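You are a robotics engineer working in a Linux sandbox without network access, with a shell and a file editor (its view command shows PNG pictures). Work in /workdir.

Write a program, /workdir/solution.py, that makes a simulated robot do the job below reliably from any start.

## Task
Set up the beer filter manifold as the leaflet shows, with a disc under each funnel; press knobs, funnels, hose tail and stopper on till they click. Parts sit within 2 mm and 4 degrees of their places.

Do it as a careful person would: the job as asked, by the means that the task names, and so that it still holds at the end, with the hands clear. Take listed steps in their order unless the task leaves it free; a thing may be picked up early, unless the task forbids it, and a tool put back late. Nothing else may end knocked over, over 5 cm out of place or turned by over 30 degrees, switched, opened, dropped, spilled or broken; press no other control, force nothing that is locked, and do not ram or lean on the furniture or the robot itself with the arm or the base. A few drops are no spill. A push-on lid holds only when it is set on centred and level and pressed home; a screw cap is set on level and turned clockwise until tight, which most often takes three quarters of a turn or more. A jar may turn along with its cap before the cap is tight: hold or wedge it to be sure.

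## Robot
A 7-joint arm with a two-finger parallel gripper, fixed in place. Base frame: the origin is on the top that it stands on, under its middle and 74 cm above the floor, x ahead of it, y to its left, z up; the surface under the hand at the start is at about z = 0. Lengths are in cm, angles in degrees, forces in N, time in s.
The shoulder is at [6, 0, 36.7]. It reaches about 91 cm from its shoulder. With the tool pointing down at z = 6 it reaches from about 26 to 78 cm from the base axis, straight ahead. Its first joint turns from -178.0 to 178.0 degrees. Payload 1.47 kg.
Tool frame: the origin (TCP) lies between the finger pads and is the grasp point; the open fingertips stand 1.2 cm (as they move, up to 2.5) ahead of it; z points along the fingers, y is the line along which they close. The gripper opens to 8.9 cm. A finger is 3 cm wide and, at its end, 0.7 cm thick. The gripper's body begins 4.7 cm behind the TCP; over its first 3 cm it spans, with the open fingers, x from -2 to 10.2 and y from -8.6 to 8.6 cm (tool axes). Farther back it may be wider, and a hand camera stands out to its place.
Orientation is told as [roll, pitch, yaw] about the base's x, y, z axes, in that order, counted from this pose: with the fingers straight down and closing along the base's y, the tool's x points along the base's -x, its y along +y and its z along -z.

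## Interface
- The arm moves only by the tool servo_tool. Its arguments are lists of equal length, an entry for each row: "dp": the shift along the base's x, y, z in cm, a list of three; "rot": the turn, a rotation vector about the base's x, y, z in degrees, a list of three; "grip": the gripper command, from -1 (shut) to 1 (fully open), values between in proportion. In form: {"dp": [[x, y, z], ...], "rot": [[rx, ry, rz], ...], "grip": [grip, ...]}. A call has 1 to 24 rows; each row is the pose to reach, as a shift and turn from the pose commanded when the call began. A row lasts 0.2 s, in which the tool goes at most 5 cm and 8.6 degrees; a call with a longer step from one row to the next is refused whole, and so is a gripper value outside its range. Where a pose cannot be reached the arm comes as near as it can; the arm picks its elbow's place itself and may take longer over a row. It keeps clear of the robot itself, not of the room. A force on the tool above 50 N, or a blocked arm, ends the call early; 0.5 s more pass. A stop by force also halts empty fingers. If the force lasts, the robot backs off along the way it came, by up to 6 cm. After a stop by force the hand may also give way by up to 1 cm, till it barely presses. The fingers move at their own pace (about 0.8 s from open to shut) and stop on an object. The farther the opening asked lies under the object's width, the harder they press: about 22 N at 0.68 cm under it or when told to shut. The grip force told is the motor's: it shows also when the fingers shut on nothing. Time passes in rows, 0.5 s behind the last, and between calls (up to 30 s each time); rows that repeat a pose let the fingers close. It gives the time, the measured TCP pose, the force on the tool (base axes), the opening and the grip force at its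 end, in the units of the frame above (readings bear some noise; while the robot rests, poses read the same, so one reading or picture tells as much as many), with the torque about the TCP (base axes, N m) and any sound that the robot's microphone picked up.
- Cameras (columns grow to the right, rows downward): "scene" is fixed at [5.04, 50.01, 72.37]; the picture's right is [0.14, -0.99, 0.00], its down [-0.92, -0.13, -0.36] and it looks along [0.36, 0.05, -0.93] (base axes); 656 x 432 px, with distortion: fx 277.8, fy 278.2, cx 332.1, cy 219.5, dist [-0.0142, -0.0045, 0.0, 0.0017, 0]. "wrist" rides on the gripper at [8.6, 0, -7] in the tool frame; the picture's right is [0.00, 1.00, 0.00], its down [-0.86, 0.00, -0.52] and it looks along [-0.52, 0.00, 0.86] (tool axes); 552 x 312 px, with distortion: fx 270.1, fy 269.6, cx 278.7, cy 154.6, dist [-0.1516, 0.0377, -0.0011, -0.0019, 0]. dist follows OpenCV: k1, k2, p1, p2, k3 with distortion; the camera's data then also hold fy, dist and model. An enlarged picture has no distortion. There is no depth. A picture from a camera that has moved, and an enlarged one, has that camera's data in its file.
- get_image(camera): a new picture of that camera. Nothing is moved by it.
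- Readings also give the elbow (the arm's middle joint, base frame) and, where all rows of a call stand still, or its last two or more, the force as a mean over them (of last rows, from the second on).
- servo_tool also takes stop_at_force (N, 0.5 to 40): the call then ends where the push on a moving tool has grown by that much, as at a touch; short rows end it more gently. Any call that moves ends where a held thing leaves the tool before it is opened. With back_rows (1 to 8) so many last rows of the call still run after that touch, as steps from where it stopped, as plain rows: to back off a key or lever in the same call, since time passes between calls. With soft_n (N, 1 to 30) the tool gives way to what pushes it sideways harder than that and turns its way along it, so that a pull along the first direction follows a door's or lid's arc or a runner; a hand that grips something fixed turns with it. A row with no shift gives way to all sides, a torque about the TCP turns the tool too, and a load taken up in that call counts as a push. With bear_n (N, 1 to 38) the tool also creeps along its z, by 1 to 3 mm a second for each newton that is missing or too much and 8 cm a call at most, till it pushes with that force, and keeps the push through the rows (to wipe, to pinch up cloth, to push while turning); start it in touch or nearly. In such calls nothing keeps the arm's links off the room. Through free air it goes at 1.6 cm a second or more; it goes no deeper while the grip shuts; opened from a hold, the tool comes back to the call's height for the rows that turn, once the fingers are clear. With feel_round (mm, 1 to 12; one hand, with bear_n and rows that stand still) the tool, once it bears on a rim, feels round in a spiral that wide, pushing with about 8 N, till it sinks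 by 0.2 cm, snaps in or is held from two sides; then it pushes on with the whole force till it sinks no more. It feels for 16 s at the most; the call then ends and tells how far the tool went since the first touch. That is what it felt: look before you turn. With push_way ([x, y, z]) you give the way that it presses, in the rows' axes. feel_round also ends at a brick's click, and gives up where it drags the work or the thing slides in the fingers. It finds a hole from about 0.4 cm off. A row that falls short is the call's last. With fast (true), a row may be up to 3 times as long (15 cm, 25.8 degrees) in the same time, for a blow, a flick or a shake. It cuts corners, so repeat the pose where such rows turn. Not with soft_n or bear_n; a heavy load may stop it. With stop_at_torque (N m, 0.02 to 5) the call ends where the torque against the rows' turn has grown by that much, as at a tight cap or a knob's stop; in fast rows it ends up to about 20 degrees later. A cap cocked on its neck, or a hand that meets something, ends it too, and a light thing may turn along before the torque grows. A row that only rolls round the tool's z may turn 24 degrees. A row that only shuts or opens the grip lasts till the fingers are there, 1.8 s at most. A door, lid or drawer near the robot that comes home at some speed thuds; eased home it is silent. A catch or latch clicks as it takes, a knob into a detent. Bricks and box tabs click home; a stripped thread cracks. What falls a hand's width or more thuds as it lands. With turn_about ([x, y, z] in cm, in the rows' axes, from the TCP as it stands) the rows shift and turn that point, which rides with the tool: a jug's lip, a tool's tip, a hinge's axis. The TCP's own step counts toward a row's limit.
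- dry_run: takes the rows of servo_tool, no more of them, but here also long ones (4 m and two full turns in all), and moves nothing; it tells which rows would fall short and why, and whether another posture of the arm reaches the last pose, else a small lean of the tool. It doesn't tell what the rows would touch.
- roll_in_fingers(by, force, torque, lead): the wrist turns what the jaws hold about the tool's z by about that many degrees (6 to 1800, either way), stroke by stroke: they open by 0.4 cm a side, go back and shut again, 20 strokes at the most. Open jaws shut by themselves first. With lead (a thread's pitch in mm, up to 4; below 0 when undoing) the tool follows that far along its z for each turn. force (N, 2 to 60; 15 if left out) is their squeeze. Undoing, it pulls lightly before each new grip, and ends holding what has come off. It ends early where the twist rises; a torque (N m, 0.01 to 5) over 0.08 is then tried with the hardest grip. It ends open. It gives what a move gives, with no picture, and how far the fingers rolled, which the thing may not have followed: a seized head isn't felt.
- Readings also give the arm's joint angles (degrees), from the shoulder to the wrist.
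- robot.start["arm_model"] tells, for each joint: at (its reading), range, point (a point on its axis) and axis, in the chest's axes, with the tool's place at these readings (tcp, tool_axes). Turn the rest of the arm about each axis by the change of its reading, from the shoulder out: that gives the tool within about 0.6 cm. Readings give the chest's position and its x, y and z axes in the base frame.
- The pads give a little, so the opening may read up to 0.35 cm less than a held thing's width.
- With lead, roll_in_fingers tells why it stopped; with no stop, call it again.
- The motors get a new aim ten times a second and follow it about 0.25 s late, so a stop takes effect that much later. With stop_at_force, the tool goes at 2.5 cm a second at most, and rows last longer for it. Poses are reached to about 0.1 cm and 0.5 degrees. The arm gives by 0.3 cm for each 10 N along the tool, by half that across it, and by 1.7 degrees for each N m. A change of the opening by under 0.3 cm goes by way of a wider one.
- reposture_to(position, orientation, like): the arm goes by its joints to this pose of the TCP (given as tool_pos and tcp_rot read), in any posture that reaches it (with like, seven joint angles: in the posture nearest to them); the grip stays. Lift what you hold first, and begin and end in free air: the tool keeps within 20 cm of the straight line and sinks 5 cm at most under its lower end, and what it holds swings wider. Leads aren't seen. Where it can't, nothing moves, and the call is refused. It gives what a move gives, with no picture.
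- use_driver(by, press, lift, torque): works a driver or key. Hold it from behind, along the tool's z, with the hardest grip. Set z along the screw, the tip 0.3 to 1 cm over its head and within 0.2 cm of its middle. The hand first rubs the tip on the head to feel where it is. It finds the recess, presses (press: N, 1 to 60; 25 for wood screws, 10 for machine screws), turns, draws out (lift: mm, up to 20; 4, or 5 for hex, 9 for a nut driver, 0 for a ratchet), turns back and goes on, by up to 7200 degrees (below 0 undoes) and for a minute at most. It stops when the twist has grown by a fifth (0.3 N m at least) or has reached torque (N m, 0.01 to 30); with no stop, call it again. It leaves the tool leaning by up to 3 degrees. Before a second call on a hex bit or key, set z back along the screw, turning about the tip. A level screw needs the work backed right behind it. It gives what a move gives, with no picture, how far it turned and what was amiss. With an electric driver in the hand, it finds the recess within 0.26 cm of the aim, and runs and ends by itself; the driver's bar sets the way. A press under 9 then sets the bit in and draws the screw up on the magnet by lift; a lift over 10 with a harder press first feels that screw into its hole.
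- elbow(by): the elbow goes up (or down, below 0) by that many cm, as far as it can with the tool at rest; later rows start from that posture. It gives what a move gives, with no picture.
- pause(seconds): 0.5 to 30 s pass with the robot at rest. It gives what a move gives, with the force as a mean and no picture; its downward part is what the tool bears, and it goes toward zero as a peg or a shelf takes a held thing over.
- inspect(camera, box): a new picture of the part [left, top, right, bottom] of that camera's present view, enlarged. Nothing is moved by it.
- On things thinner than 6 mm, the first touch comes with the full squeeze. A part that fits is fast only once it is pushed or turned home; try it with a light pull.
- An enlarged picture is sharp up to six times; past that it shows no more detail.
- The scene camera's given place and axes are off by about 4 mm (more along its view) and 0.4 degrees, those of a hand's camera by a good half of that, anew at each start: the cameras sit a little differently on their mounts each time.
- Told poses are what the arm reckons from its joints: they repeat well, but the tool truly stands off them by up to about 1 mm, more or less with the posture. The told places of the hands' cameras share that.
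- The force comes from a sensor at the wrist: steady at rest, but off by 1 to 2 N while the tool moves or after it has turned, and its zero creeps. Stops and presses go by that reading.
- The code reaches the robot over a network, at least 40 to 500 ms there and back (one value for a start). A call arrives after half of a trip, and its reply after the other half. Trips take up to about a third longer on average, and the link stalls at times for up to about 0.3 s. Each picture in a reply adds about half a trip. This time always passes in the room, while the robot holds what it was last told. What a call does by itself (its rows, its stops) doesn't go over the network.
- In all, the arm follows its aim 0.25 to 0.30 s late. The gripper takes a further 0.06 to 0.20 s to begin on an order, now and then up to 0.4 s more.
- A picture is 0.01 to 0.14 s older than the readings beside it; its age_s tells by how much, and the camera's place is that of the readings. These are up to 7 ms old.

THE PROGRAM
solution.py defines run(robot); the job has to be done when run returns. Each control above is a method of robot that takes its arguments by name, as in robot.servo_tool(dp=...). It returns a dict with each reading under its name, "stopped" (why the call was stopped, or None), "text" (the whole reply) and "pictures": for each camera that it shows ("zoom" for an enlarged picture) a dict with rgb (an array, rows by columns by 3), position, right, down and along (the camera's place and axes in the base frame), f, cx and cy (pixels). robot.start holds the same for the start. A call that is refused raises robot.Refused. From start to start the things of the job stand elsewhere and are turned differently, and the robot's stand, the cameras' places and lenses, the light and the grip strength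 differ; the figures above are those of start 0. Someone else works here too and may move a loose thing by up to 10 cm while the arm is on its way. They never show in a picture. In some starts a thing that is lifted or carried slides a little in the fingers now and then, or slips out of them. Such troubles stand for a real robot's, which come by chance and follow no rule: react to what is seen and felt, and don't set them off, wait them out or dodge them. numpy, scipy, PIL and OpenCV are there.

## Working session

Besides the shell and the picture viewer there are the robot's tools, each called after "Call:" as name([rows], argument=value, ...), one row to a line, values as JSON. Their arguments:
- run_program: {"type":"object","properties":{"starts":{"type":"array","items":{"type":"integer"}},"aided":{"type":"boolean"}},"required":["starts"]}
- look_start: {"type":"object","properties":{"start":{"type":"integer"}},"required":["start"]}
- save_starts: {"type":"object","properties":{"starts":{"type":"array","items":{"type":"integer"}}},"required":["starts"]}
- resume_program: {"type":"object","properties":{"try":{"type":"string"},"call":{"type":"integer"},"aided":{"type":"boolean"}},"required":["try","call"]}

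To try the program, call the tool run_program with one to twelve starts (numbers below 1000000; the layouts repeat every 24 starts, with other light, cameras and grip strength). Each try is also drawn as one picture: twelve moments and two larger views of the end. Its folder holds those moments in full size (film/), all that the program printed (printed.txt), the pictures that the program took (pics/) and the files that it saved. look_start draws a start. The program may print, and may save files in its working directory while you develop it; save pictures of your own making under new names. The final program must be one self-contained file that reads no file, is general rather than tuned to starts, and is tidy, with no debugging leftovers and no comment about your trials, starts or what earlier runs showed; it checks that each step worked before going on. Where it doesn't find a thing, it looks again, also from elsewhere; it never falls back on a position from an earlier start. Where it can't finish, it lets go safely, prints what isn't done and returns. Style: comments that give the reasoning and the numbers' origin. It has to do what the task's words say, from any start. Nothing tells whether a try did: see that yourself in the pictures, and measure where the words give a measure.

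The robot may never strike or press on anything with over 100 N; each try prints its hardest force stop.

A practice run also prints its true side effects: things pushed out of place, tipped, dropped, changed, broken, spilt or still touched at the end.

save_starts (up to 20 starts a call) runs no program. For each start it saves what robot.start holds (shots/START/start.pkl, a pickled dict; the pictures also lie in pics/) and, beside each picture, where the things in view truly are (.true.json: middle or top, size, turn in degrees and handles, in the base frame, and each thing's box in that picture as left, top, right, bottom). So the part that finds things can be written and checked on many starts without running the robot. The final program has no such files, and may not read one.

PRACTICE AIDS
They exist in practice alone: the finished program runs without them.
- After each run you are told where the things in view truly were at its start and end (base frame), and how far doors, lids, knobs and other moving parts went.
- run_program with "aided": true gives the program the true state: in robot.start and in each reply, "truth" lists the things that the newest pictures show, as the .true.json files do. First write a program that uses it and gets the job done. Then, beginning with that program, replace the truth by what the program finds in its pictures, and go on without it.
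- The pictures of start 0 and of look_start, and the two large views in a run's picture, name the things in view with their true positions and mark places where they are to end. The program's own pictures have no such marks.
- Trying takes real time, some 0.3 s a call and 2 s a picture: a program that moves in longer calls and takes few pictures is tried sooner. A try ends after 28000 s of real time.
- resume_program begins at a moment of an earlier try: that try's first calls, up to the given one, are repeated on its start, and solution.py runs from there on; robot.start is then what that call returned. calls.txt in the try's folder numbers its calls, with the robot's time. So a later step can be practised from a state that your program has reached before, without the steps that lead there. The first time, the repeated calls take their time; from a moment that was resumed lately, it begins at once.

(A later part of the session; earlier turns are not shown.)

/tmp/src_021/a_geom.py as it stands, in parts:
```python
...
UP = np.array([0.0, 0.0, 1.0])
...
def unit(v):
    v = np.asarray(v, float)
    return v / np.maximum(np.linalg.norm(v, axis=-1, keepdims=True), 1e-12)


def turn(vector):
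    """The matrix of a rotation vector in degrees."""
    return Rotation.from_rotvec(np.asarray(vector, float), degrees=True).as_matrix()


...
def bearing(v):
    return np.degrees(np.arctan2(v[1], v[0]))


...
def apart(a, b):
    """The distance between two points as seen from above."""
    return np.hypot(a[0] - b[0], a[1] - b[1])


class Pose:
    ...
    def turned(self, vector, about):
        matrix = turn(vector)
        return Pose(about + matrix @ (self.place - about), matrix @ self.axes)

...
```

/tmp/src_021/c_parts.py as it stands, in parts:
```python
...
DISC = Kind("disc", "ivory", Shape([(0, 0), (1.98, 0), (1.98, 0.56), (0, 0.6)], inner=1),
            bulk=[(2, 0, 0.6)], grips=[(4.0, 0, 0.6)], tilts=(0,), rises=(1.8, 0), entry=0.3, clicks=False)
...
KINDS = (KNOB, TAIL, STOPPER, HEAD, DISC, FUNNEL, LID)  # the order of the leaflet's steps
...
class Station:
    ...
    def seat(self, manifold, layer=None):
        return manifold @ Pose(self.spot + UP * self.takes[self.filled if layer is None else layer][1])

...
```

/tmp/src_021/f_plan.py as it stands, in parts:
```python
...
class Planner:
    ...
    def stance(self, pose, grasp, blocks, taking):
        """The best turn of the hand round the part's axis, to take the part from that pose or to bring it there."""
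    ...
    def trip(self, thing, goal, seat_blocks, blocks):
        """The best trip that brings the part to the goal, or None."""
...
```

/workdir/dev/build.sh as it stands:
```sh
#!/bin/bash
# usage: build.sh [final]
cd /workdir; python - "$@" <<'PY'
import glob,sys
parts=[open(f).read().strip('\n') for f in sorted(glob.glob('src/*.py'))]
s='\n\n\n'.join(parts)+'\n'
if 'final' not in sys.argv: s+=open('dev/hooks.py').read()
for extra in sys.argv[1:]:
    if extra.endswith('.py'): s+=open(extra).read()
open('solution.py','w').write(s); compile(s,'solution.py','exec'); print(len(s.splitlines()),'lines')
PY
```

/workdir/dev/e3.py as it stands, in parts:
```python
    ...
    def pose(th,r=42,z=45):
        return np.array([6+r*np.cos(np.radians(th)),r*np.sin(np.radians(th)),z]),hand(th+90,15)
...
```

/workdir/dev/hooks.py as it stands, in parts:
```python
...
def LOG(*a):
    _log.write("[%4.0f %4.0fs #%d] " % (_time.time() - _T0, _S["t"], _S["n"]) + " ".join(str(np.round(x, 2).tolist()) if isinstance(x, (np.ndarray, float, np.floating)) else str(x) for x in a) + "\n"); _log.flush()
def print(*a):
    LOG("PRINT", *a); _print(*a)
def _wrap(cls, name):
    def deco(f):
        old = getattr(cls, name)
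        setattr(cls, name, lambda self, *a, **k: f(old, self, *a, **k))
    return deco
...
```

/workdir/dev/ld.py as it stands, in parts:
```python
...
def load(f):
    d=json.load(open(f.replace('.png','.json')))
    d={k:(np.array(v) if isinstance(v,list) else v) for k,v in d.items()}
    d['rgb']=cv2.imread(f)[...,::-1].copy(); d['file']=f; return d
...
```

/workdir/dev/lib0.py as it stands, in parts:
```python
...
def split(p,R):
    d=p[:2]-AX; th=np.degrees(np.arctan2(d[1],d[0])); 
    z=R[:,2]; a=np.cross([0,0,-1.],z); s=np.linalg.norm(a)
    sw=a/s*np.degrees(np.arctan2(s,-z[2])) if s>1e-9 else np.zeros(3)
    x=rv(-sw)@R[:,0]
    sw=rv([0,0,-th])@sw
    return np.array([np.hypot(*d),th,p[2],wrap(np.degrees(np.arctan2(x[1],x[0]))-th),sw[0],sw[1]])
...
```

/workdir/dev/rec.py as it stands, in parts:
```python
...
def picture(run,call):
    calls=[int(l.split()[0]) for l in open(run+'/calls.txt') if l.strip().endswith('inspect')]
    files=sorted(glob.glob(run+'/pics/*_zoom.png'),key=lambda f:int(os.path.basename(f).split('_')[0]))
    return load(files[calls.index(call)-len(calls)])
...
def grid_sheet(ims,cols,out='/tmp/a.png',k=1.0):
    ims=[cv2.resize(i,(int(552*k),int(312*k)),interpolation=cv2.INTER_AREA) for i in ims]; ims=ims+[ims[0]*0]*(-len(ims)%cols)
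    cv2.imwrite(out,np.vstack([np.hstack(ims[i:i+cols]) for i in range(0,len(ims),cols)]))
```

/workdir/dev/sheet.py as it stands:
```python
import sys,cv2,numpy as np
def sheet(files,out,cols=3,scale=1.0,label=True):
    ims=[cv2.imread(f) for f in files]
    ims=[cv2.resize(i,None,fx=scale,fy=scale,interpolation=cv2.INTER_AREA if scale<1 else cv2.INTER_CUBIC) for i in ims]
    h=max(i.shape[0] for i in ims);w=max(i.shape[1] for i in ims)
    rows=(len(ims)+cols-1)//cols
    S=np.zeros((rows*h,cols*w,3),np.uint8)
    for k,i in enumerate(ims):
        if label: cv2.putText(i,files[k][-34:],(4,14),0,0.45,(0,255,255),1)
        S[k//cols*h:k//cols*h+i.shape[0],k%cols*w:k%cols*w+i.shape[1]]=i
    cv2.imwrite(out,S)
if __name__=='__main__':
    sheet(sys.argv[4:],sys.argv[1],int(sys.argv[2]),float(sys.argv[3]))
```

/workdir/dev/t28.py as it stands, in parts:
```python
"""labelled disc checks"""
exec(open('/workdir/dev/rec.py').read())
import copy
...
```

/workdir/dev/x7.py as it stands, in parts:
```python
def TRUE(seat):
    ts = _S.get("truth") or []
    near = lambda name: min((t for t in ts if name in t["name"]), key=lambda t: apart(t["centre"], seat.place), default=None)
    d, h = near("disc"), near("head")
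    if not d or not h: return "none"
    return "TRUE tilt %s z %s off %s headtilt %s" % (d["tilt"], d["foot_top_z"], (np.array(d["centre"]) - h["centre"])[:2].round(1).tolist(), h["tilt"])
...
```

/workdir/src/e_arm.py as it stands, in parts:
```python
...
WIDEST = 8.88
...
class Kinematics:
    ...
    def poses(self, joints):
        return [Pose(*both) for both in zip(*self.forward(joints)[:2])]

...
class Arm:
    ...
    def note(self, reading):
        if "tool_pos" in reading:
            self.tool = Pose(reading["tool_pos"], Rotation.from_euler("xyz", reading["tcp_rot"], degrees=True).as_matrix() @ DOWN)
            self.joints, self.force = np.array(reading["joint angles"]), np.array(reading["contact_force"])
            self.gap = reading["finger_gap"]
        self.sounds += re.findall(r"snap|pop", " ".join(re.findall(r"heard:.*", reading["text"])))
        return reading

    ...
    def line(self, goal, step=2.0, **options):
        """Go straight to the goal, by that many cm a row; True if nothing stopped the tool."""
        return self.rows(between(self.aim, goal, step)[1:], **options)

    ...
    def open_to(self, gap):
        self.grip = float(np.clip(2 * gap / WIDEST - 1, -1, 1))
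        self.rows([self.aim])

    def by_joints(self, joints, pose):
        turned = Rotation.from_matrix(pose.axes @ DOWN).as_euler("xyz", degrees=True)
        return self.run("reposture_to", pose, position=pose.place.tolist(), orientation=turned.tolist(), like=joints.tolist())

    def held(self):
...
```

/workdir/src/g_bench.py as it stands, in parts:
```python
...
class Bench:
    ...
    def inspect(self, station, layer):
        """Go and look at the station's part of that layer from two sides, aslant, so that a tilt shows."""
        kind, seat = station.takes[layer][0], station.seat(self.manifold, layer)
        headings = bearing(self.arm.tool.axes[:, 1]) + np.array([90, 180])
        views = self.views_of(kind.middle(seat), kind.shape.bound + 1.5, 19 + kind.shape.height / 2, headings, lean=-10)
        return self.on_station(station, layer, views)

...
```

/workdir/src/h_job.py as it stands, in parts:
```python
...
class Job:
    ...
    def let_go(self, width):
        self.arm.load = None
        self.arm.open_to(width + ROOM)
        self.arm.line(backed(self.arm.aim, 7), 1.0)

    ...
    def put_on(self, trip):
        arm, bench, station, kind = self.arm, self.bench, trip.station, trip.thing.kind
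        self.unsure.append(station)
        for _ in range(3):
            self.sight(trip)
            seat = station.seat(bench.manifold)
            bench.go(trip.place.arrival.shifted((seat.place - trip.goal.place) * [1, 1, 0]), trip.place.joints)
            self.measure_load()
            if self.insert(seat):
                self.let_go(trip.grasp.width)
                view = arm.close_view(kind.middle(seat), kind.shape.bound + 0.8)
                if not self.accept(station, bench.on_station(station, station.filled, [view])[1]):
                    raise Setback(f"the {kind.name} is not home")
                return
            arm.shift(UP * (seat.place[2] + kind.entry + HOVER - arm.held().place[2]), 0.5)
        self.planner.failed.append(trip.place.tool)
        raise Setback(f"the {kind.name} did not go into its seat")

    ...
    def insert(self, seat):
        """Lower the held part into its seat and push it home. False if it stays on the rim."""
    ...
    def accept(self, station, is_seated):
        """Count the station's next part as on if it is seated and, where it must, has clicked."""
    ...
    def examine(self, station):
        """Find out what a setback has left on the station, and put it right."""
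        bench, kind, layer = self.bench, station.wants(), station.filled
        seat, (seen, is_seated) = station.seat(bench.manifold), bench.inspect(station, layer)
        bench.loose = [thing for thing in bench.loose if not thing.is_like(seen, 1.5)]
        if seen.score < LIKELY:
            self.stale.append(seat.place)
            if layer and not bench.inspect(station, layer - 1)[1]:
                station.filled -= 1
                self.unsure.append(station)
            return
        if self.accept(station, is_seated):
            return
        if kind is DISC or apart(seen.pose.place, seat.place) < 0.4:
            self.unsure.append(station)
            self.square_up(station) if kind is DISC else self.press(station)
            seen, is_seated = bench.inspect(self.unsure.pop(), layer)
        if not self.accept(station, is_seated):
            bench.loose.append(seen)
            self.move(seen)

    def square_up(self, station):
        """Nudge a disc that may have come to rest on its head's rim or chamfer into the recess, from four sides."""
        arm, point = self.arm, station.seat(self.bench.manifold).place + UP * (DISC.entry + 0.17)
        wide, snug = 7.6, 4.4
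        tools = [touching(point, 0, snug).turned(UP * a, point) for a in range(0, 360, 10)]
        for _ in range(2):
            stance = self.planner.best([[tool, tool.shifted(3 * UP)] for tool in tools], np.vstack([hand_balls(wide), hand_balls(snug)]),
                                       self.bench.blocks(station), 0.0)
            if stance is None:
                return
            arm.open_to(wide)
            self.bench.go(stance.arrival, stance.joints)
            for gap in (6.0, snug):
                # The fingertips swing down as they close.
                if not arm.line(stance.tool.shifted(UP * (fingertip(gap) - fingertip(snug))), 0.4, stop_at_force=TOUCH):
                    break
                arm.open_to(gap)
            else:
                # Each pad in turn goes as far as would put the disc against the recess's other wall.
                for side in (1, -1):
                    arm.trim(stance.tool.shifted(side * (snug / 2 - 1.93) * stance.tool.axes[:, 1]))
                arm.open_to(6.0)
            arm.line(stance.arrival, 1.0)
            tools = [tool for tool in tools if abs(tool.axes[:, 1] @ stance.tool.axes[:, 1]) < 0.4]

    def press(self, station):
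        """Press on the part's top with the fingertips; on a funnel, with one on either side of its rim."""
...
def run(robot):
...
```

View /tmp/a.png

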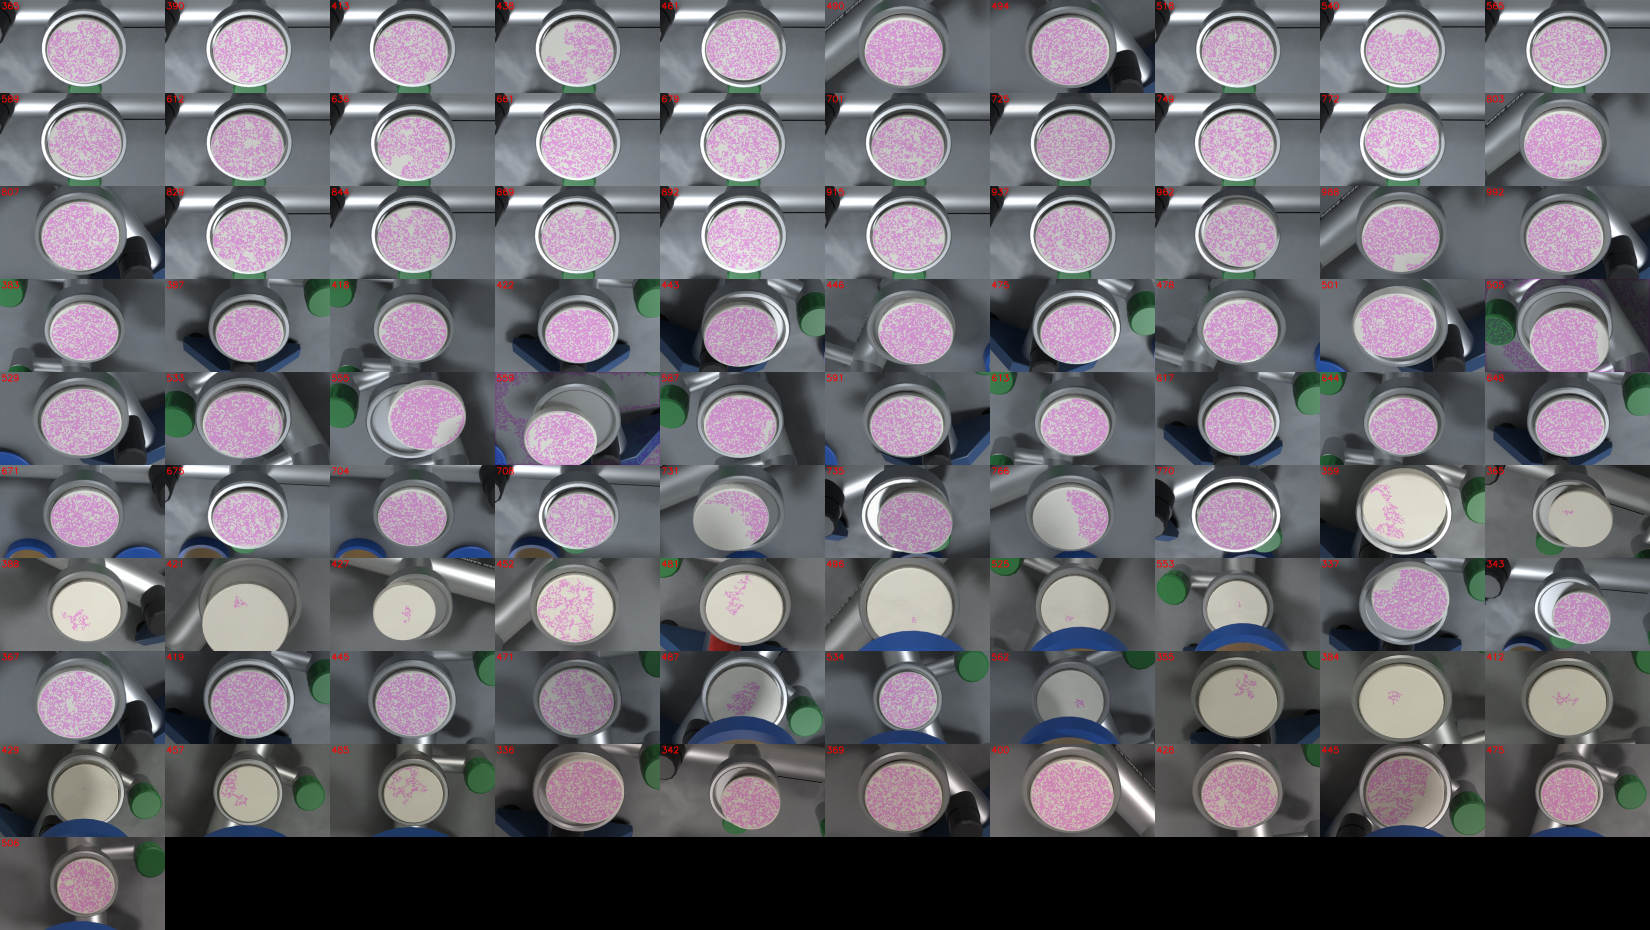

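```bash
cd /workdir && python - <<'E'
import sys; sys.path.insert(0,'dev'); from sub import sub
sub('h_job.py',('''                self.let_go(trip.grasp.width)
                view =''','''                self.let_go(trip.grasp.width)
                if kind is DISC:
                    self.square_up(station)
                view ='''),
('''        if kind is DISC or apart(seen.pose.place, seat.place) < 0.4:
            self.unsure.append(station)
            self.square_up(station) if kind is DISC else self.press(station)
            seen, is_seated = bench.inspect(self.unsure.pop(), layer)
        if not self.accept(station, is_seated):
''','''        if kind is DISC:  # too little of it stands over the rim for the pads to take it again
            self.unsure.append(station)
            self.square_up(station)
            return
        if apart(seen.pose.place, seat.place) < 0.4:
            self.unsure.append(station)
            self.press(station)
            seen, is_seated = bench.inspect(self.unsure.pop(), layer)
        if not self.accept(station, is_seated):
'''),
('''        """Nudge a disc that may have come to rest on its head's rim or chamfer into the recess, from four sides."""''',
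'''        """Nudge a disc into its recess from four sides, as it may have come to rest with one edge on the rim."""'''),
('''                arm.open_to(6.0)
            arm.line(stance.arrival, 1.0)
''','''            self.let_go(max(arm.gap, snug))
'''),
("1.93) * stance","1.92) * stance"))
sub('e_arm.py',('''        turned = Rotation.from_matrix(pose.axes @ DOWN).as_euler("xyz", degrees=True)
        return self.run("reposture_to", pose, position=pose.place.tolist(), orientation=turned.tolist(), like=joints.tolist())
''','''        # Yaw first, so that roll and pitch come out right for a level hand too.
        yaw = bearing((pose.axes @ DOWN)[:, 0])
        rest = turn(-yaw * UP) @ pose.axes @ DOWN
        angles = [bearing([rest[1, 1], -rest[1, 2]]), bearing([rest[0, 0], -rest[2, 0]]), yaw]
        return self.run("reposture_to", pose, position=pose.place.tolist(), orientation=np.array(angles).tolist(), like=joints.tolist())
'''))
E
python - <<'E'
exec(open('/workdir/src/a_geom.py').read())
DOWN=np.diag([-1.,1,-1]); w=0
for k in range(2000):
    R=Rotation.random().as_matrix() if k%2 else Rotation.from_euler('xyz',[np.random.uniform(-180,180),np.random.choice([90,-90,89.9999]),np.random.uniform(-180,180)],degrees=True).as_matrix()
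    axes=R@DOWN; yaw=bearing((axes@DOWN)[:,0]); rest=turn(-yaw*UP)@axes@DOWN
    a=[bearing([rest[1,1],-rest[1,2]]),bearing([rest[0,0],-rest[2,0]]),yaw]
    w=max(w,np.abs(Rotation.from_euler('xyz',a,degrees=True).as_matrix()-R).max())
print(w)
E
grep -n "def let_go" -A5 src/h_job.py
```

```text
8.326672684688674e-16
139:    def let_go(self, width):
140-        self.arm.load = None
141-        self.arm.open_to(width + ROOM)
142-        self.arm.line(backed(self.arm.aim, 7), 1.0)
143-
144-    def measure_load(self):
```

```bash
cd /workdir && sed -i 's/self.let_go(max(arm.gap, snug))/self.let_go(arm.gap)/' src/h_job.py && cat > dev/x9.py <<'E'
# forced drops: the fingers open once for each kind while it is carried
_rng = np.random.default_rng(int(_time.time() * 1000) % 2 ** 31); _todo = {k.name: 1 for k in KINDS}; _watch = []
@_wrap(Planner, "travel")
def _(old, self, goal, joints, blocks):
    arm = self.arm
    if arm.load and _todo[arm.load.kind.name] and apart(goal.place, arm.tool.place) > 12 and _rng.random() < 0.7:
        _todo[arm.load.kind.name] = 0; _S["drop"] = arm.tool.place + _rng.uniform(0.15, 0.9) * (goal.place - arm.tool.place); _S["from"] = arm.tool.place; _S["goal"] = goal.place
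    return old(self, goal, joints, blocks)
@_wrap(Arm, "by_joints")
def _(old, self, joints, pose):
    if _S.get("drop") is not None and self.load:
        want = apart(_S["drop"], _S["from"])
        js = np.linspace(self.joints, joints, 60); poses = self.kinematics.poses(js)
        far = [apart(p.place, _S["from"]) for p in poses]
        if far[-1] >= want:
            i = max(int(np.argmax(np.array(far) >= want)), 1); _S["drop"] = None; kind = self.load.kind
            old(self, js[i], poses[i]); way = unit(poses[-1].place - poses[0].place) * [1, 1, 0]
            self.note(self.robot.servo_tool(dp=[(way * k * 1.5).tolist() for k in (1, 2)], rot=[[0, 0, 0]] * 2, grip=[min(2 * (self.gap + 2) / WIDEST - 1, 1)] * 2))
            self.aim = self.tool; LOG("DROP", kind.name, "at", self.tool.place)
            self.note(self.robot.pause(seconds=4)); self.note(self.robot.get_image(camera="scene"))
            LOG("  TRUE", [(t["centre"], t["tilt"]) for t in _S["truth"] or [] if kind.name.split()[-1] == t["name"].split()[-1]])
            self.open_to(0)
    return old(self, joints, pose)
E
dev/build.sh dev/x9.py
```

```text
1867 lines
```

Call:
run_program(starts=[24,25,26,27], aided=true)

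```text
start 24: the program ran to its end; ended at 940 s after 705 calls; force stops 0; side effects: none; picture: runs/032_start24/film.png
truly, at the start (base frame, cm): filter manifold middle [28.4, 20.9, 4.1], turned 90.0 degrees; filter head middle [17.4, 17.7, 2.7], turned 69.0 degrees; sintered disc middle [26.0, -3.2, 2.1], turned -89.0 degrees; funnel lid middle [43.5, 52.7, 1.4], turned 167.0 degrees; filter head middle [36.3, -22.3, 2.7], turned 13.0 degrees; sintered disc middle [26.1, -11.2, 2.1], turned -89.0 degrees; funnel lid middle [1.0, 69.1, 1.4], turned 148.0 degrees; filter head middle [49.6, -14.6, 2.7], turned -108.0 degrees; sintered disc middle [26.2, -19.2, 2.1], turned -89.0 degrees; funnel lid middle [18.9, 50.4, 1.4], turned -82.0 degrees; filter funnel middle [6.9, 45.0, 3.4], turned -99.0 degrees; valve knob middle [44.7, 62.9, 1.0], turned 53.0 degrees; filter funnel middle [10.0, 56.3, 3.4], turned 95.0 degrees; valve knob middle [29.8, 72.3, 1.0], turned -39.0 degrees; filter funnel middle [19.8, 65.2, 3.4], turned 17.0 degrees; valve knob middle [33.0, 65.1, 1.0], turned 159.0 degrees
truly, at the end (base frame, cm): filter manifold middle [28.4, 20.9, 4.1], turned 90.0 degrees; filter head middle [17.4, 17.7, 2.7], turned 69.0 degrees; sintered disc middle [26.0, -3.2, 2.1], turned -89.0 degrees; funnel lid middle [43.6, 52.7, 1.4], turned 167.0 degrees; filter head middle [36.3, -22.3, 2.7], turned 13.0 degrees; sintered disc middle [26.1, -11.2, 2.1], turned -89.0 degrees; funnel lid middle [1.0, 69.1, 1.4], turned 148.0 degrees; filter head middle [49.6, -14.6, 2.7], turned -108.0 degrees; sintered disc middle [26.2, -19.2, 2.1], turned -89.0 degrees; funnel lid middle [18.9, 50.4, 1.4], turned -82.0 degrees; filter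 funnel middle [6.9, 45.0, 3.4], turned -99.0 degrees; valve knob middle [33.4, 20.9, 5.8], turned 55.0 degrees; filter funnel middle [10.0, 56.3, 3.4], turned 95.0 degrees; valve knob middle [33.4, 30.4, 5.8], turned 69.0 degrees; filter funnel middle [19.8, 65.2, 3.4], turned 17.0 degrees; valve knob middle [33.4, 11.4, 5.8], turned -144.0 degrees
Looking again, as it slipped out of the fingers.
Looking again, as the valve knob is not where it was.
Looking again, as it slipped out of the fingers.
Looking again, as the hose tail is not where it was.
Looking again, as the hose tail is not where it was.
Looking again, as the hose tail is not where it was.
Looking again, as no hose tail showed.
Looking again, as no hose tail showed.
Looking again, as no hose tail showed.
Looking again, as no hose tail showed.
Looking again, as no hose tail showed.
Looking again, as no hose tail showed.
Stopped, as a hose tail could not be put on.
Not done: the hose tail on the red port.
Not done: the stopper on the black port.
Not done: the filter head on the left socket.
Not done: the disc on the left socket.
Not done: the funnel on the left socket.
Not done: the lid on the left socket.
Not done: the filter head on the middle socket.
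Not done: the disc on the middle socket.
Not done: the funnel on the middle socket.
Not done: the lid on the middle socket.
Not done: the filter head on the right socket.
Not done: the disc on the right socket.
Not done: the funnel on the right socket.
Not done: the lid on the right socket.

start 25: the program ran to its end; ended at 801 s after 609 calls; force stops 0; side effects: none; picture: runs/032_start25/film.png
truly, at the start (base frame, cm): filter manifold middle [30.2, 12.2, 4.1], turned -89.0 degrees; filter head middle [45.4, -0.4, 2.7], turned -52.0 degrees; sintered disc middle [30.8, -14.6, 2.1], turned -78.0 degrees; funnel lid middle [9.9, 25.6, 1.4], turned -154.0 degrees; filter head middle [20.1, -29.6, 3.2], turned -97.0 degrees; sintered disc middle [32.4, -22.4, 2.1], turned -78.0 degrees; funnel lid middle [13.0, 60.7, 1.4], turned 158.0 degrees; filter head middle [21.4, -37.4, 2.7], turned -79.0 degrees; sintered disc middle [34.1, -30.3, 2.1], turned -78.0 degrees; funnel lid middle [42.9, 38.8, 1.4], turned -84.0 degrees; filter funnel middle [36.8, 49.2, 3.4], turned 139.0 degrees; valve knob middle [22.2, 38.6, 1.0], turned 157.0 degrees; filter funnel middle [24.3, 47.3, 3.4], turned 143.0 degrees; valve knob middle [18.2, 20.4, 1.0], turned -19.0 degrees; filter funnel middle [30.1, 57.8, 3.4], turned 90.0 degrees; valve knob middle [47.0, 19.9, 1.0], turned 111.0 degrees
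truly, at the end (base frame, cm): filter manifold middle [30.1, 12.2, 4.1], turned -89.0 degrees; filter head middle [45.4, -0.4, 2.7], turned -52.0 degrees; sintered disc middle [30.8, -14.6, 2.1], turned -78.0 degrees; funnel lid middle [9.9, 25.6, 1.4], turned -154.0 degrees; filter head middle [20.1, -29.6, 3.2], turned -97.0 degrees; sintered disc middle [32.4, -22.4, 2.1], turned -78.0 degrees; funnel lid middle [13.0, 60.7, 1.4], turned 158.0 degrees; filter head middle [21.4, -37.4, 2.7], turned -79.0 degrees; sintered disc middle [34.1, -30.3, 2.1], turned -78.0 degrees; funnel lid middle [42.9, 38.8, 1.4], turned -84.0 degrees; filter funnel middle [36.8, 49.2, 3.4], turned 139.0 degrees; filter funnel middle [24.3, 47.3, 3.4], turned 143.0 degrees; valve knob middle [24.9, 21.6, 5.8], turned -66.0 degrees; filter funnel middle [30.1, 57.8, 3.4], turned 90.0 degrees; valve knob middle [25.1, 12.1, 5.8], turned -41.0 degrees; hose tail middle [46.5, 12.4, 2.5], turned -4.0 degrees
Looking again, as it slipped out of the fingers.
Looking again, as no valve knob showed.
Looking again, as no valve knob showed.
Looking again, as no valve knob showed.
Looking again, as no valve knob showed.
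Looking again, as no valve knob showed.
Looking again, as no valve knob showed.
Looking again, as no valve knob showed.
Stopped, as a valve knob could not be put on.
Not done: the valve knob on the right valve.
Not done: the hose tail on the red port.
Not done: the stopper on the black port.
Not done: the filter head on the left socket.
Not done: the disc on the left socket.
Not done: the funnel on the left socket.
Not done: the lid on the left socket.
Not done: the filter head on the middle socket.
Not done: the disc on the middle socket.
Not done: the funnel on the middle socket.
Not done: the lid on the middle socket.
Not done: the filter head on the right socket.
Not done: the disc on the right socket.
Not done: the funnel on the right socket.
Not done: the lid on the right socket.

start 26: the program ran to its end; ended at 1110 s after 684 calls; force stops 0; side effects: none; picture: runs/032_start26/film.png
truly, at the start (base frame, cm): filter manifold middle [29.5, 14.8, 4.1], turned -78.0 degrees; filter head middle [44.6, 5.4, 2.7], turned -7.0 degrees; sintered disc middle [32.0, -10.5, 2.1], turned -87.0 degrees; funnel lid middle [6.4, 28.3, 1.4], turned 16.0 degrees; filter head middle [22.7, -19.7, 3.7], turned -93.0 degrees; sintered disc middle [32.4, -18.5, 2.1], turned -87.0 degrees; funnel lid middle [45.0, 31.5, 1.4], turned 116.0 degrees; filter head middle [12.9, -30.0, 2.7], turned 11.0 degrees; sintered disc middle [32.9, -26.5, 2.1], turned -87.0 degrees; funnel lid middle [51.3, 40.7, 1.4], turned -104.0 degrees; filter funnel middle [29.1, 62.9, 3.4], turned 100.0 degrees; valve knob middle [44.5, 44.0, 1.0], turned -23.0 degrees; filter funnel middle [23.8, 51.6, 3.4], turned 115.0 degrees; valve knob middle [3.1, 56.3, 1.0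], turned 125.0 degrees; filter funnel middle [10.7, 46.9, 3.4], turned 129.0 degrees; valve knob middle [35.9, 46.2, 1.0], turned 36.0 degrees
truly, at the end (base frame, cm): filter manifold middle [29.5, 14.8, 4.1], turned -78.0 degrees; filter head middle [44.6, 5.4, 2.7], turned -7.0 degrees; sintered disc middle [32.0, -10.5, 2.1], turned -87.0 degrees; funnel lid middle [6.4, 28.3, 1.4], turned 16.0 degrees; filter head middle [22.7, -19.7, 3.7], turned -93.0 degrees; sintered disc middle [32.4, -18.5, 2.1], turned -87.0 degrees; funnel lid middle [45.0, 31.5, 1.4], turned 116.0 degrees; filter head middle [12.9, -30.0, 2.7], turned 11.0 degrees; sintered disc middle [32.9, -26.5, 2.1], turned -87.0 degrees; funnel lid middle [51.3, 40.7, 1.4], turned -104.0 degrees; filter funnel middle [29.1, 62.9, 3.4], turned 100.0 degrees; valve knob middle [22.7, 23.1, 5.8], turned 20.0 degrees; filter funnel middle [23.8, 51.6, 3.4], turned 115.0 degrees; valve knob middle [24.6, 13.8, 5.8], turned 59.0 degrees; filter funnel middle [10.7, 46.9, 3.4], turned 129.0 degrees; valve knob middle [24.4, 29.4, 1.0], turned 92.0 degrees
Looking again, as it slipped out of the fingers.
Looking again, as there is no way to grasp the valve knob.
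Looking again, as there is no way to grasp the valve knob.
Looking again, as there is no way to grasp the valve knob.
Looking again, as there is no way to grasp the valve knob.
Looking again, as there is no way to grasp the valve knob.
Looking again, as there is no way to grasp the valve knob.
Looking again, as there is no way to grasp the valve knob.
Looking again, as no valve knob showed.
Looking again, as no valve knob showed.
Looking again, as no valve knob showed.
Looking again, as no valve knob showed.
Looking again, as no valve knob showed.
Looking again, as no valve knob showed.
Looking again, as no valve knob showed.
Stopped, as a valve knob could not be put on.
Not done: the valve knob on the right valve.
Not done: the hose tail on the red port.
Not done: the stopper on the black port.
Not done: the filter head on the left socket.
Not done: the disc on the left socket.
Not done: the funnel on the left socket.
Not done: the lid on the left socket.
Not done: the filter head on the middle socket.
Not done: the disc on the middle socket.
Not done: the funnel on the middle socket.
Not done: the lid on the middle socket.
Not done: the filter head on the right socket.
Not done: the disc on the right socket.
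Not done: the funnel on the right socket.
Not done: the lid on the right socket.

start 27: the program ran to its end; ended at 1228 s after 646 calls; force stops 0; side effects: none; picture: runs/032_start27/film.png
truly, at the start (base frame, cm): filter manifold middle [31.3, -17.0, 4.1], turned -90.0 degrees; filter head middle [23.1, -41.5, 1.9], turned -104.0 degrees; sintered disc middle [33.4, -41.1, 2.1], turned -90.0 degrees; funnel lid middle [39.5, 12.8, 1.4], turned -14.0 degrees; filter head middle [27.2, -69.5, 2.7], turned -145.0 degrees; sintered disc middle [33.4, -49.1, 2.1], turned -90.0 degrees; funnel lid middle [37.7, 26.7, 1.4], turned -104.0 degrees; filter head middle [18.5, -68.3, 2.7], turned -99.0 degrees; sintered disc middle [33.4, -57.1, 2.1], turned -90.0 degrees; funnel lid middle [48.9, 20.5, 1.4], turned 81.0 degrees; filter funnel middle [42.6, -11.1, 3.4], turned 98.0 degrees; valve knob middle [43.4, 5.1, 1.0], turned -13.0 degrees; filter funnel middle [50.0, 30.9, 3.4], turned -92.0 degrees; valve knob middle [20.7, -9.8, 1.0], turned 130.0 degrees; filter funnel middle [26.8, 15.6, 3.4], turned 121.0 degrees; valve knob middle [21.1, -2.5, 1.0], turned 134.0 degrees
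truly, at the end (base frame, cm): filter manifold middle [31.3, -17.0, 4.1], turned -90.0 degrees; filter head middle [23.1, -41.5, 1.9], turned -104.0 degrees; sintered disc middle [33.4, -41.1, 2.1], turned -90.0 degrees; funnel lid middle [39.5, 12.8, 1.4], turned -14.0 degrees; filter head middle [27.2, -69.5, 2.7], turned -145.0 degrees; sintered disc middle [33.4, -49.1, 2.1], turned -90.0 degrees; funnel lid middle [37.7, 26.7, 1.4], turned -104.0 degrees; filter head middle [18.5, -68.3, 2.7], turned -99.0 degrees; sintered disc middle [33.4, -57.1, 2.1], turned -90.0 degrees; funnel lid middle [48.9, 20.5, 1.4], turned 81.0 degrees; filter funnel middle [42.6, -11.1, 3.4], turned 98.0 degrees; valve knob middle [26.3, -17.0, 5.8], turned -107.0 degrees; filter funnel middle [50.0, 30.9, 3.4], turned -92.0 degrees; valve knob middle [26.3, -7.5, 5.8], turned -161.0 degrees; filter funnel middle [26.8, 15.6, 3.4], turned 121.0 degrees; valve knob middle [25.4, -5.2, 1.0], turned 32.0 degrees
Looking again, as it slipped out of the fingers.
Looking again, as there is no way to grasp the valve knob.
Looking again, as there is no way to grasp the valve knob.
Looking again, as no valve knob showed.
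Looking again, as no valve knob showed.
Looking again, as no valve knob showed.
Looking again, as no valve knob showed.
Looking again, as no valve knob showed.
Looking again, as no valve knob showed.
Looking again, as no valve knob showed.
Stopped, as a valve knob could not be put on.
Not done: the valve knob on the right valve.
Not done: the hose tail on the red port.
Not done: the stopper on the black port.
Not done: the filter head on the left socket.
Not done: the disc on the left socket.
Not done: the funnel on the left socket.
Not done: the lid on the left socket.
Not done: the filter head on the middle socket.
Not done: the disc on the middle socket.
Not done: the funnel on the middle socket.
Not done: the lid on the middle socket.
Not done: the filter head on the right socket.
Not done: the disc on the right socket.
Not done: the funnel on the right socket.
Not done: the lid on the right socket.
```

```bash
cd /workdir && for s in 24 25 26 27; do echo == $s; grep -E "DROP|TRUE|look_round|PRINT Look|look none" runs/032_start$s/log.txt | head -14 | cut -c12-260; done
```

```text
== 24
 #124] DROP valve knob at [38.6, 53.34, 11.82]
 #126]   TRUE [([36.8, 57.2, 1.2], 90), ([29.8, 72.3, 1.0], 0), ([33.4, 11.4, 5.8], 0)]
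 #127] PRINT Looking again, as it slipped out of the fingers.
 #144] look_round [33.29, 20.92, 4.8] gone [] new []
 #154] look_round [38.61, 53.37, 11.82] gone [] new [('valve knob', [36.8, 57.2, 1.6], 0, np.float64(0.63))]
 #158]   look none
 #159] PRINT Looking again, as the valve knob is not where it was.
 #169] look_round [36.82, 57.18, 1.61] gone [] new [('valve knob', [36.6, 57.2, 1.2], 91, np.float64(0.87))]
 #243] DROP hose tail at [33.48, 26.7, 18.13]
 #245]   TRUE []
 #246] PRINT Looking again, as it slipped out of the fingers.
 #262] look_round [28.05, 36.37, 5.0] gone [] new [('hose tail', [34.6, 24.5, 2.4], 0, np.float64(0.84))]
 #272] look_round [33.49, 26.68, 18.13] gone [] new []
 #279]   look none
== 25
 #142] PRINT Looking again, as it slipped out of the fingers.
 #158] look_round [25.34, 2.56, 4.8] gone [] new []
 #168] look_round [31.19, 20.02, 18.04] gone [] new []
 #215] PRINT Looking again, as no valve knob showed.
 #232] look_round [25.32, 2.58, 4.8] gone [] new []
 #279] PRINT Looking again, as no valve knob showed.
 #296] look_round [25.33, 2.55, 4.8] gone [] new []
 #343] PRINT Looking again, as no valve knob showed.
 #360] look_round [25.3, 2.62, 4.8] gone [] new []
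 #407] PRINT Looking again, as no valve knob showed.
 #424] look_round [25.32, 2.6, 4.8] gone [] new []
 #471] PRINT Looking again, as no valve knob showed.
 #488] look_round [25.32, 2.56, 4.8] gone [] new []
 #535] PRINT Looking again, as no valve knob showed.
== 26
 #91] DROP valve knob at [22.67, 27.04, 14.69]
 #93]   TRUE [([44.5, 44.0, 1.0], 0), ([3.1, 56.3, 1.0], 0), ([24.4, 29.4, 1.0], 0)]
 #94] PRINT Looking again, as it slipped out of the fingers.
 #110] look_round [22.82, 23.1, 4.8] gone [] new [('valve knob', [24.4, 29.5, 1.0], 0, np.float64(0.67))]
 #120] look_round [22.67, 27.03, 14.68] gone [] new []
 #120] PRINT Looking again, as there is no way to grasp the valve knob.
 #130] look_round [24.39, 29.51, 1.0] gone [] new [('valve knob', [24.3, 29.5, 1.3], 93, np.float64(0.55))]
 #130] PRINT Looking again, as there is no way to grasp the valve knob.
 #140] look_round [24.33, 29.5, 1.26] gone [] new [('valve knob', [24.4, 29.5, 1.0], 180, np.float64(0.57))]
 #140] PRINT Looking again, as there is no way to grasp the valve knob.
 #150] look_round [24.39, 29.46, 1.0] gone [] new [('valve knob', [24.3, 29.5, 1.2], 88, np.float64(0.57))]
 #150] PRINT Looking again, as there is no way to grasp the valve knob.
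 #160] look_round [24.27, 29.45, 1.24] gone [] new [('valve knob', [24.4, 29.4, 1.0], 0, np.float64(0.5))]
 #222] PRINT Looking again, as there is no way to grasp the valve knob.
== 27
 #114] DROP valve knob at [26.37, -5.53, 12.89]
 #116]   TRUE [([43.4, 5.1, 1.0], 0), ([26.3, -7.5, 5.8], 0), ([25.4, -5.2, 1.0], 0)]
 #117] PRINT Looking again, as it slipped out of the fingers.
 #137] look_round [26.34, -17.01, 4.8] gone [] new []
 #147] look_round [26.47, -5.52, 12.86] gone [] new [('valve knob', [25.4, -5.2, 1.0], 0, np.float64(0.41))]
 #178] PRINT Looking again, as there is no way to grasp the valve knob.
 #190] look_round [25.39, -5.2, 1.0] gone [] new [('valve knob', [25.4, -5.2, 1.0], 180, np.float64(0.42))]
 #190] PRINT Looking again, as there is no way to grasp the valve knob.
 #200] look_round [25.35, -5.21, 1.0] gone [] new []
 #247] PRINT Looking again, as no valve knob showed.
 #263] look_round [26.29, -26.49, 4.8] gone [] new []
 #310] PRINT Looking again, as no valve knob showed.
 #328] look_round [26.31, -26.52, 4.8] gone [] new []
 #375] PRINT Looking again, as no valve knob showed.
```

```bash
cd /workdir && for s in 24 25 26 27; do ls runs/032_start$s/pics/*scene.png runs/032_start$s/film | tr '\n' ' '; echo; done; python dev/sheet.py /tmp/s1.jpg 2 1.3 $(for s in 24 25 26 27; do ls runs/032_start$s/pics/*scene.png | tail -1; done)
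```

```text
runs/032_start24/pics/000_scene.png runs/032_start24/pics/149_scene.png runs/032_start24/pics/280_scene.png  runs/032_start24/film: 00_0s.png 01_36s.png 02_85s.png 03_125s.png 04_170s.png 05_248s.png 06_311s.png 07_411s.png 08_565s.png 09_708s.png 10_828s.png 11_940s.png 
runs/032_start25/pics/000_scene.png  runs/032_start25/film: 00_0s.png 01_25s.png 02_73s.png 03_102s.png 04_130s.png 05_185s.png 06_232s.png 07_332s.png 08_420s.png 09_520s.png 10_738s.png 11_801s.png 
runs/032_start26/pics/000_scene.png runs/032_start26/pics/114_scene.png  runs/032_start26/film: 00_0s.png 01_36s.png 02_83s.png 03_121s.png 04_161s.png 05_257s.png 06_334s.png 07_488s.png 08_671s.png 09_833s.png 10_973s.png 11_1110s.png 
runs/032_start27/pics/000_scene.png runs/032_start27/pics/141_scene.png  runs/032_start27/film: 00_0s.png 01_38s.png 02_103s.png 03_130s.png 04_186s.png 05_247s.png 06_373s.png 07_521s.png 08_769s.png 09_900s.png 10_1087s.png 11_1228s.png 
```

View /tmp/s1.jpg

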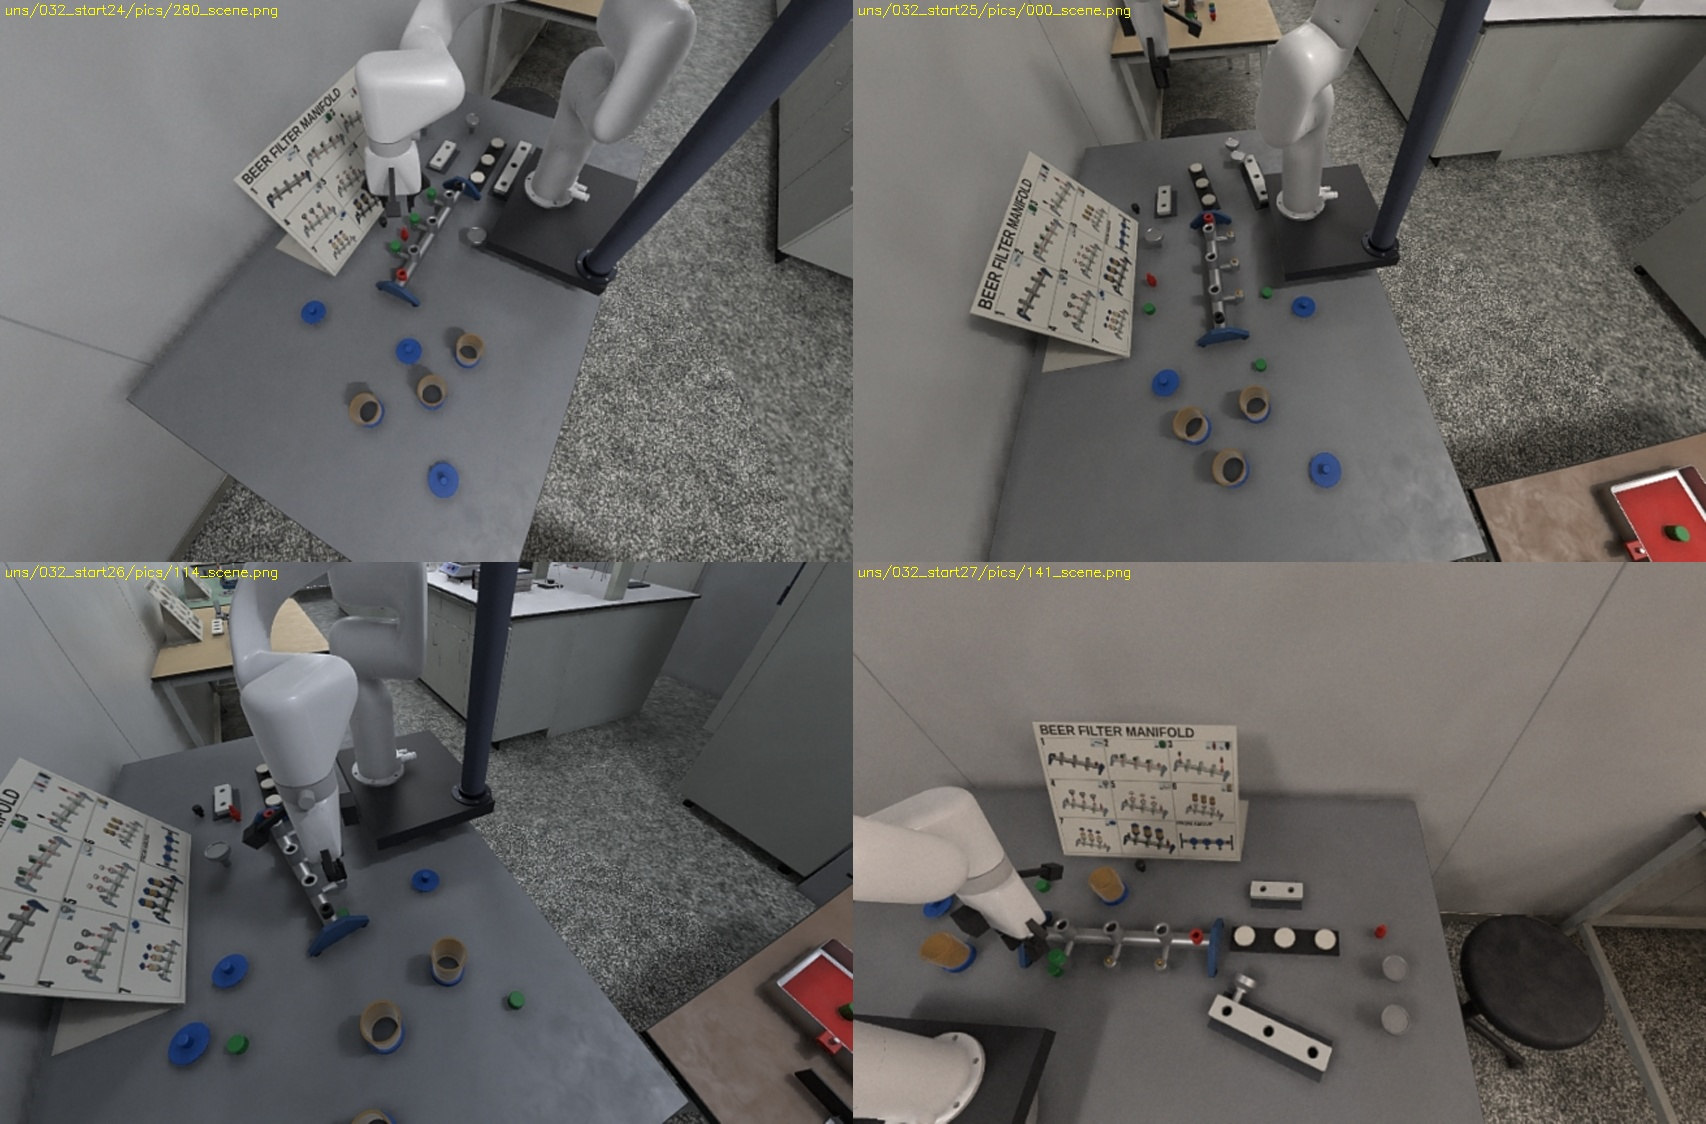

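```bash
cd /workdir && sed -n '/DROP hose/,$p' runs/032_start24/log.txt | grep -E "PLAN|look" | head -8 | cut -c12-200; sed -n '/#13[0-9]\]/,/#168/p' runs/032_start25/log.txt | cut -c12-200; cat > dev/t26.py <<'E'
exec(open('/workdir/dev/rec.py').read())
ims=[]
for run,lo,hi,n in (('runs/032_start24',246,300,6),('runs/032_start25',142,170,10)):
  calls=[int(l.split()[0]) for l in open(run+'/calls.txt') if l.strip().endswith('inspect')]
  for c in [c for c in calls if lo<c<hi][-n:]:
    p=picture(run,c); im=np.ascontiguousarray(p['rgb'][...,::-1]).copy(); cv2.putText(im,run[-2:]+' '+str(c),(4,20),0,0.7,(0,0,255),2); ims.append(im)
grid_sheet(ims,3,'/tmp/a.png',1.0)
E
python dev/t26.py
```

```text
 #262] look_round [28.05, 36.37, 5.0] gone [] new [('hose tail', [34.6, 24.5, 2.4], 0, np.float64(0.84))]
 #272] look_round [33.49, 26.68, 18.13] gone [] new []
 #272] PLAN hose tail [34.62, 24.46, 0.0] t0 -> red port a0 w2.1 tip [0.0, 1.55] gaps 1.23 0.39
 #276]   look 0.61 d [-0.04, -0.16, 0.0] tilt 0.0 low 0.0 along% -0.69
 #279]   look none
 #290] look_round [34.58, 24.31, 2.45] gone [] new [('hose tail', [34.6, 24.3, 2.4], 0, np.float64(0.65))]
 #290] PLAN hose tail [34.61, 24.27, 0.0] t0 -> red port a0 w2.1 tip [0.0, 1.55] gaps 1.07 0.39
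 #294]   look 0.58 d [-0.03, 0.04, 0.0] tilt 0.0 low 0.0 along% -0.51
 #131]   look 0.87 d [0.1, 0.06, 0.0] tilt 0.0 low 0.0 along% -0.11
 #134]   look 0.86 d [-0.01, -0.01, 0.0] tilt 0.0 low 0.0 along% 0.14
 #141]   took err [0.15, -0.01, 0.0] gap 2.37 F [0.1, 0.3, -0.4]
 #142]     STOPPED the held thing left the tool; the commanded pose is now the measured one [31.19, 20.02, 18.04] [0.0, 0.3, 0.2] 0.0
 #142] PRINT Looking again, as it slipped out of the fingers.
 #149]   check valve knob False 0.0 dz 0.04 off 0.05 tilt 4.85 views 2
 #158] look_round [25.34, 2.56, 4.8] gone [] new []
 #168] look_round [31.19, 20.02, 18.04] gone [] new []
```

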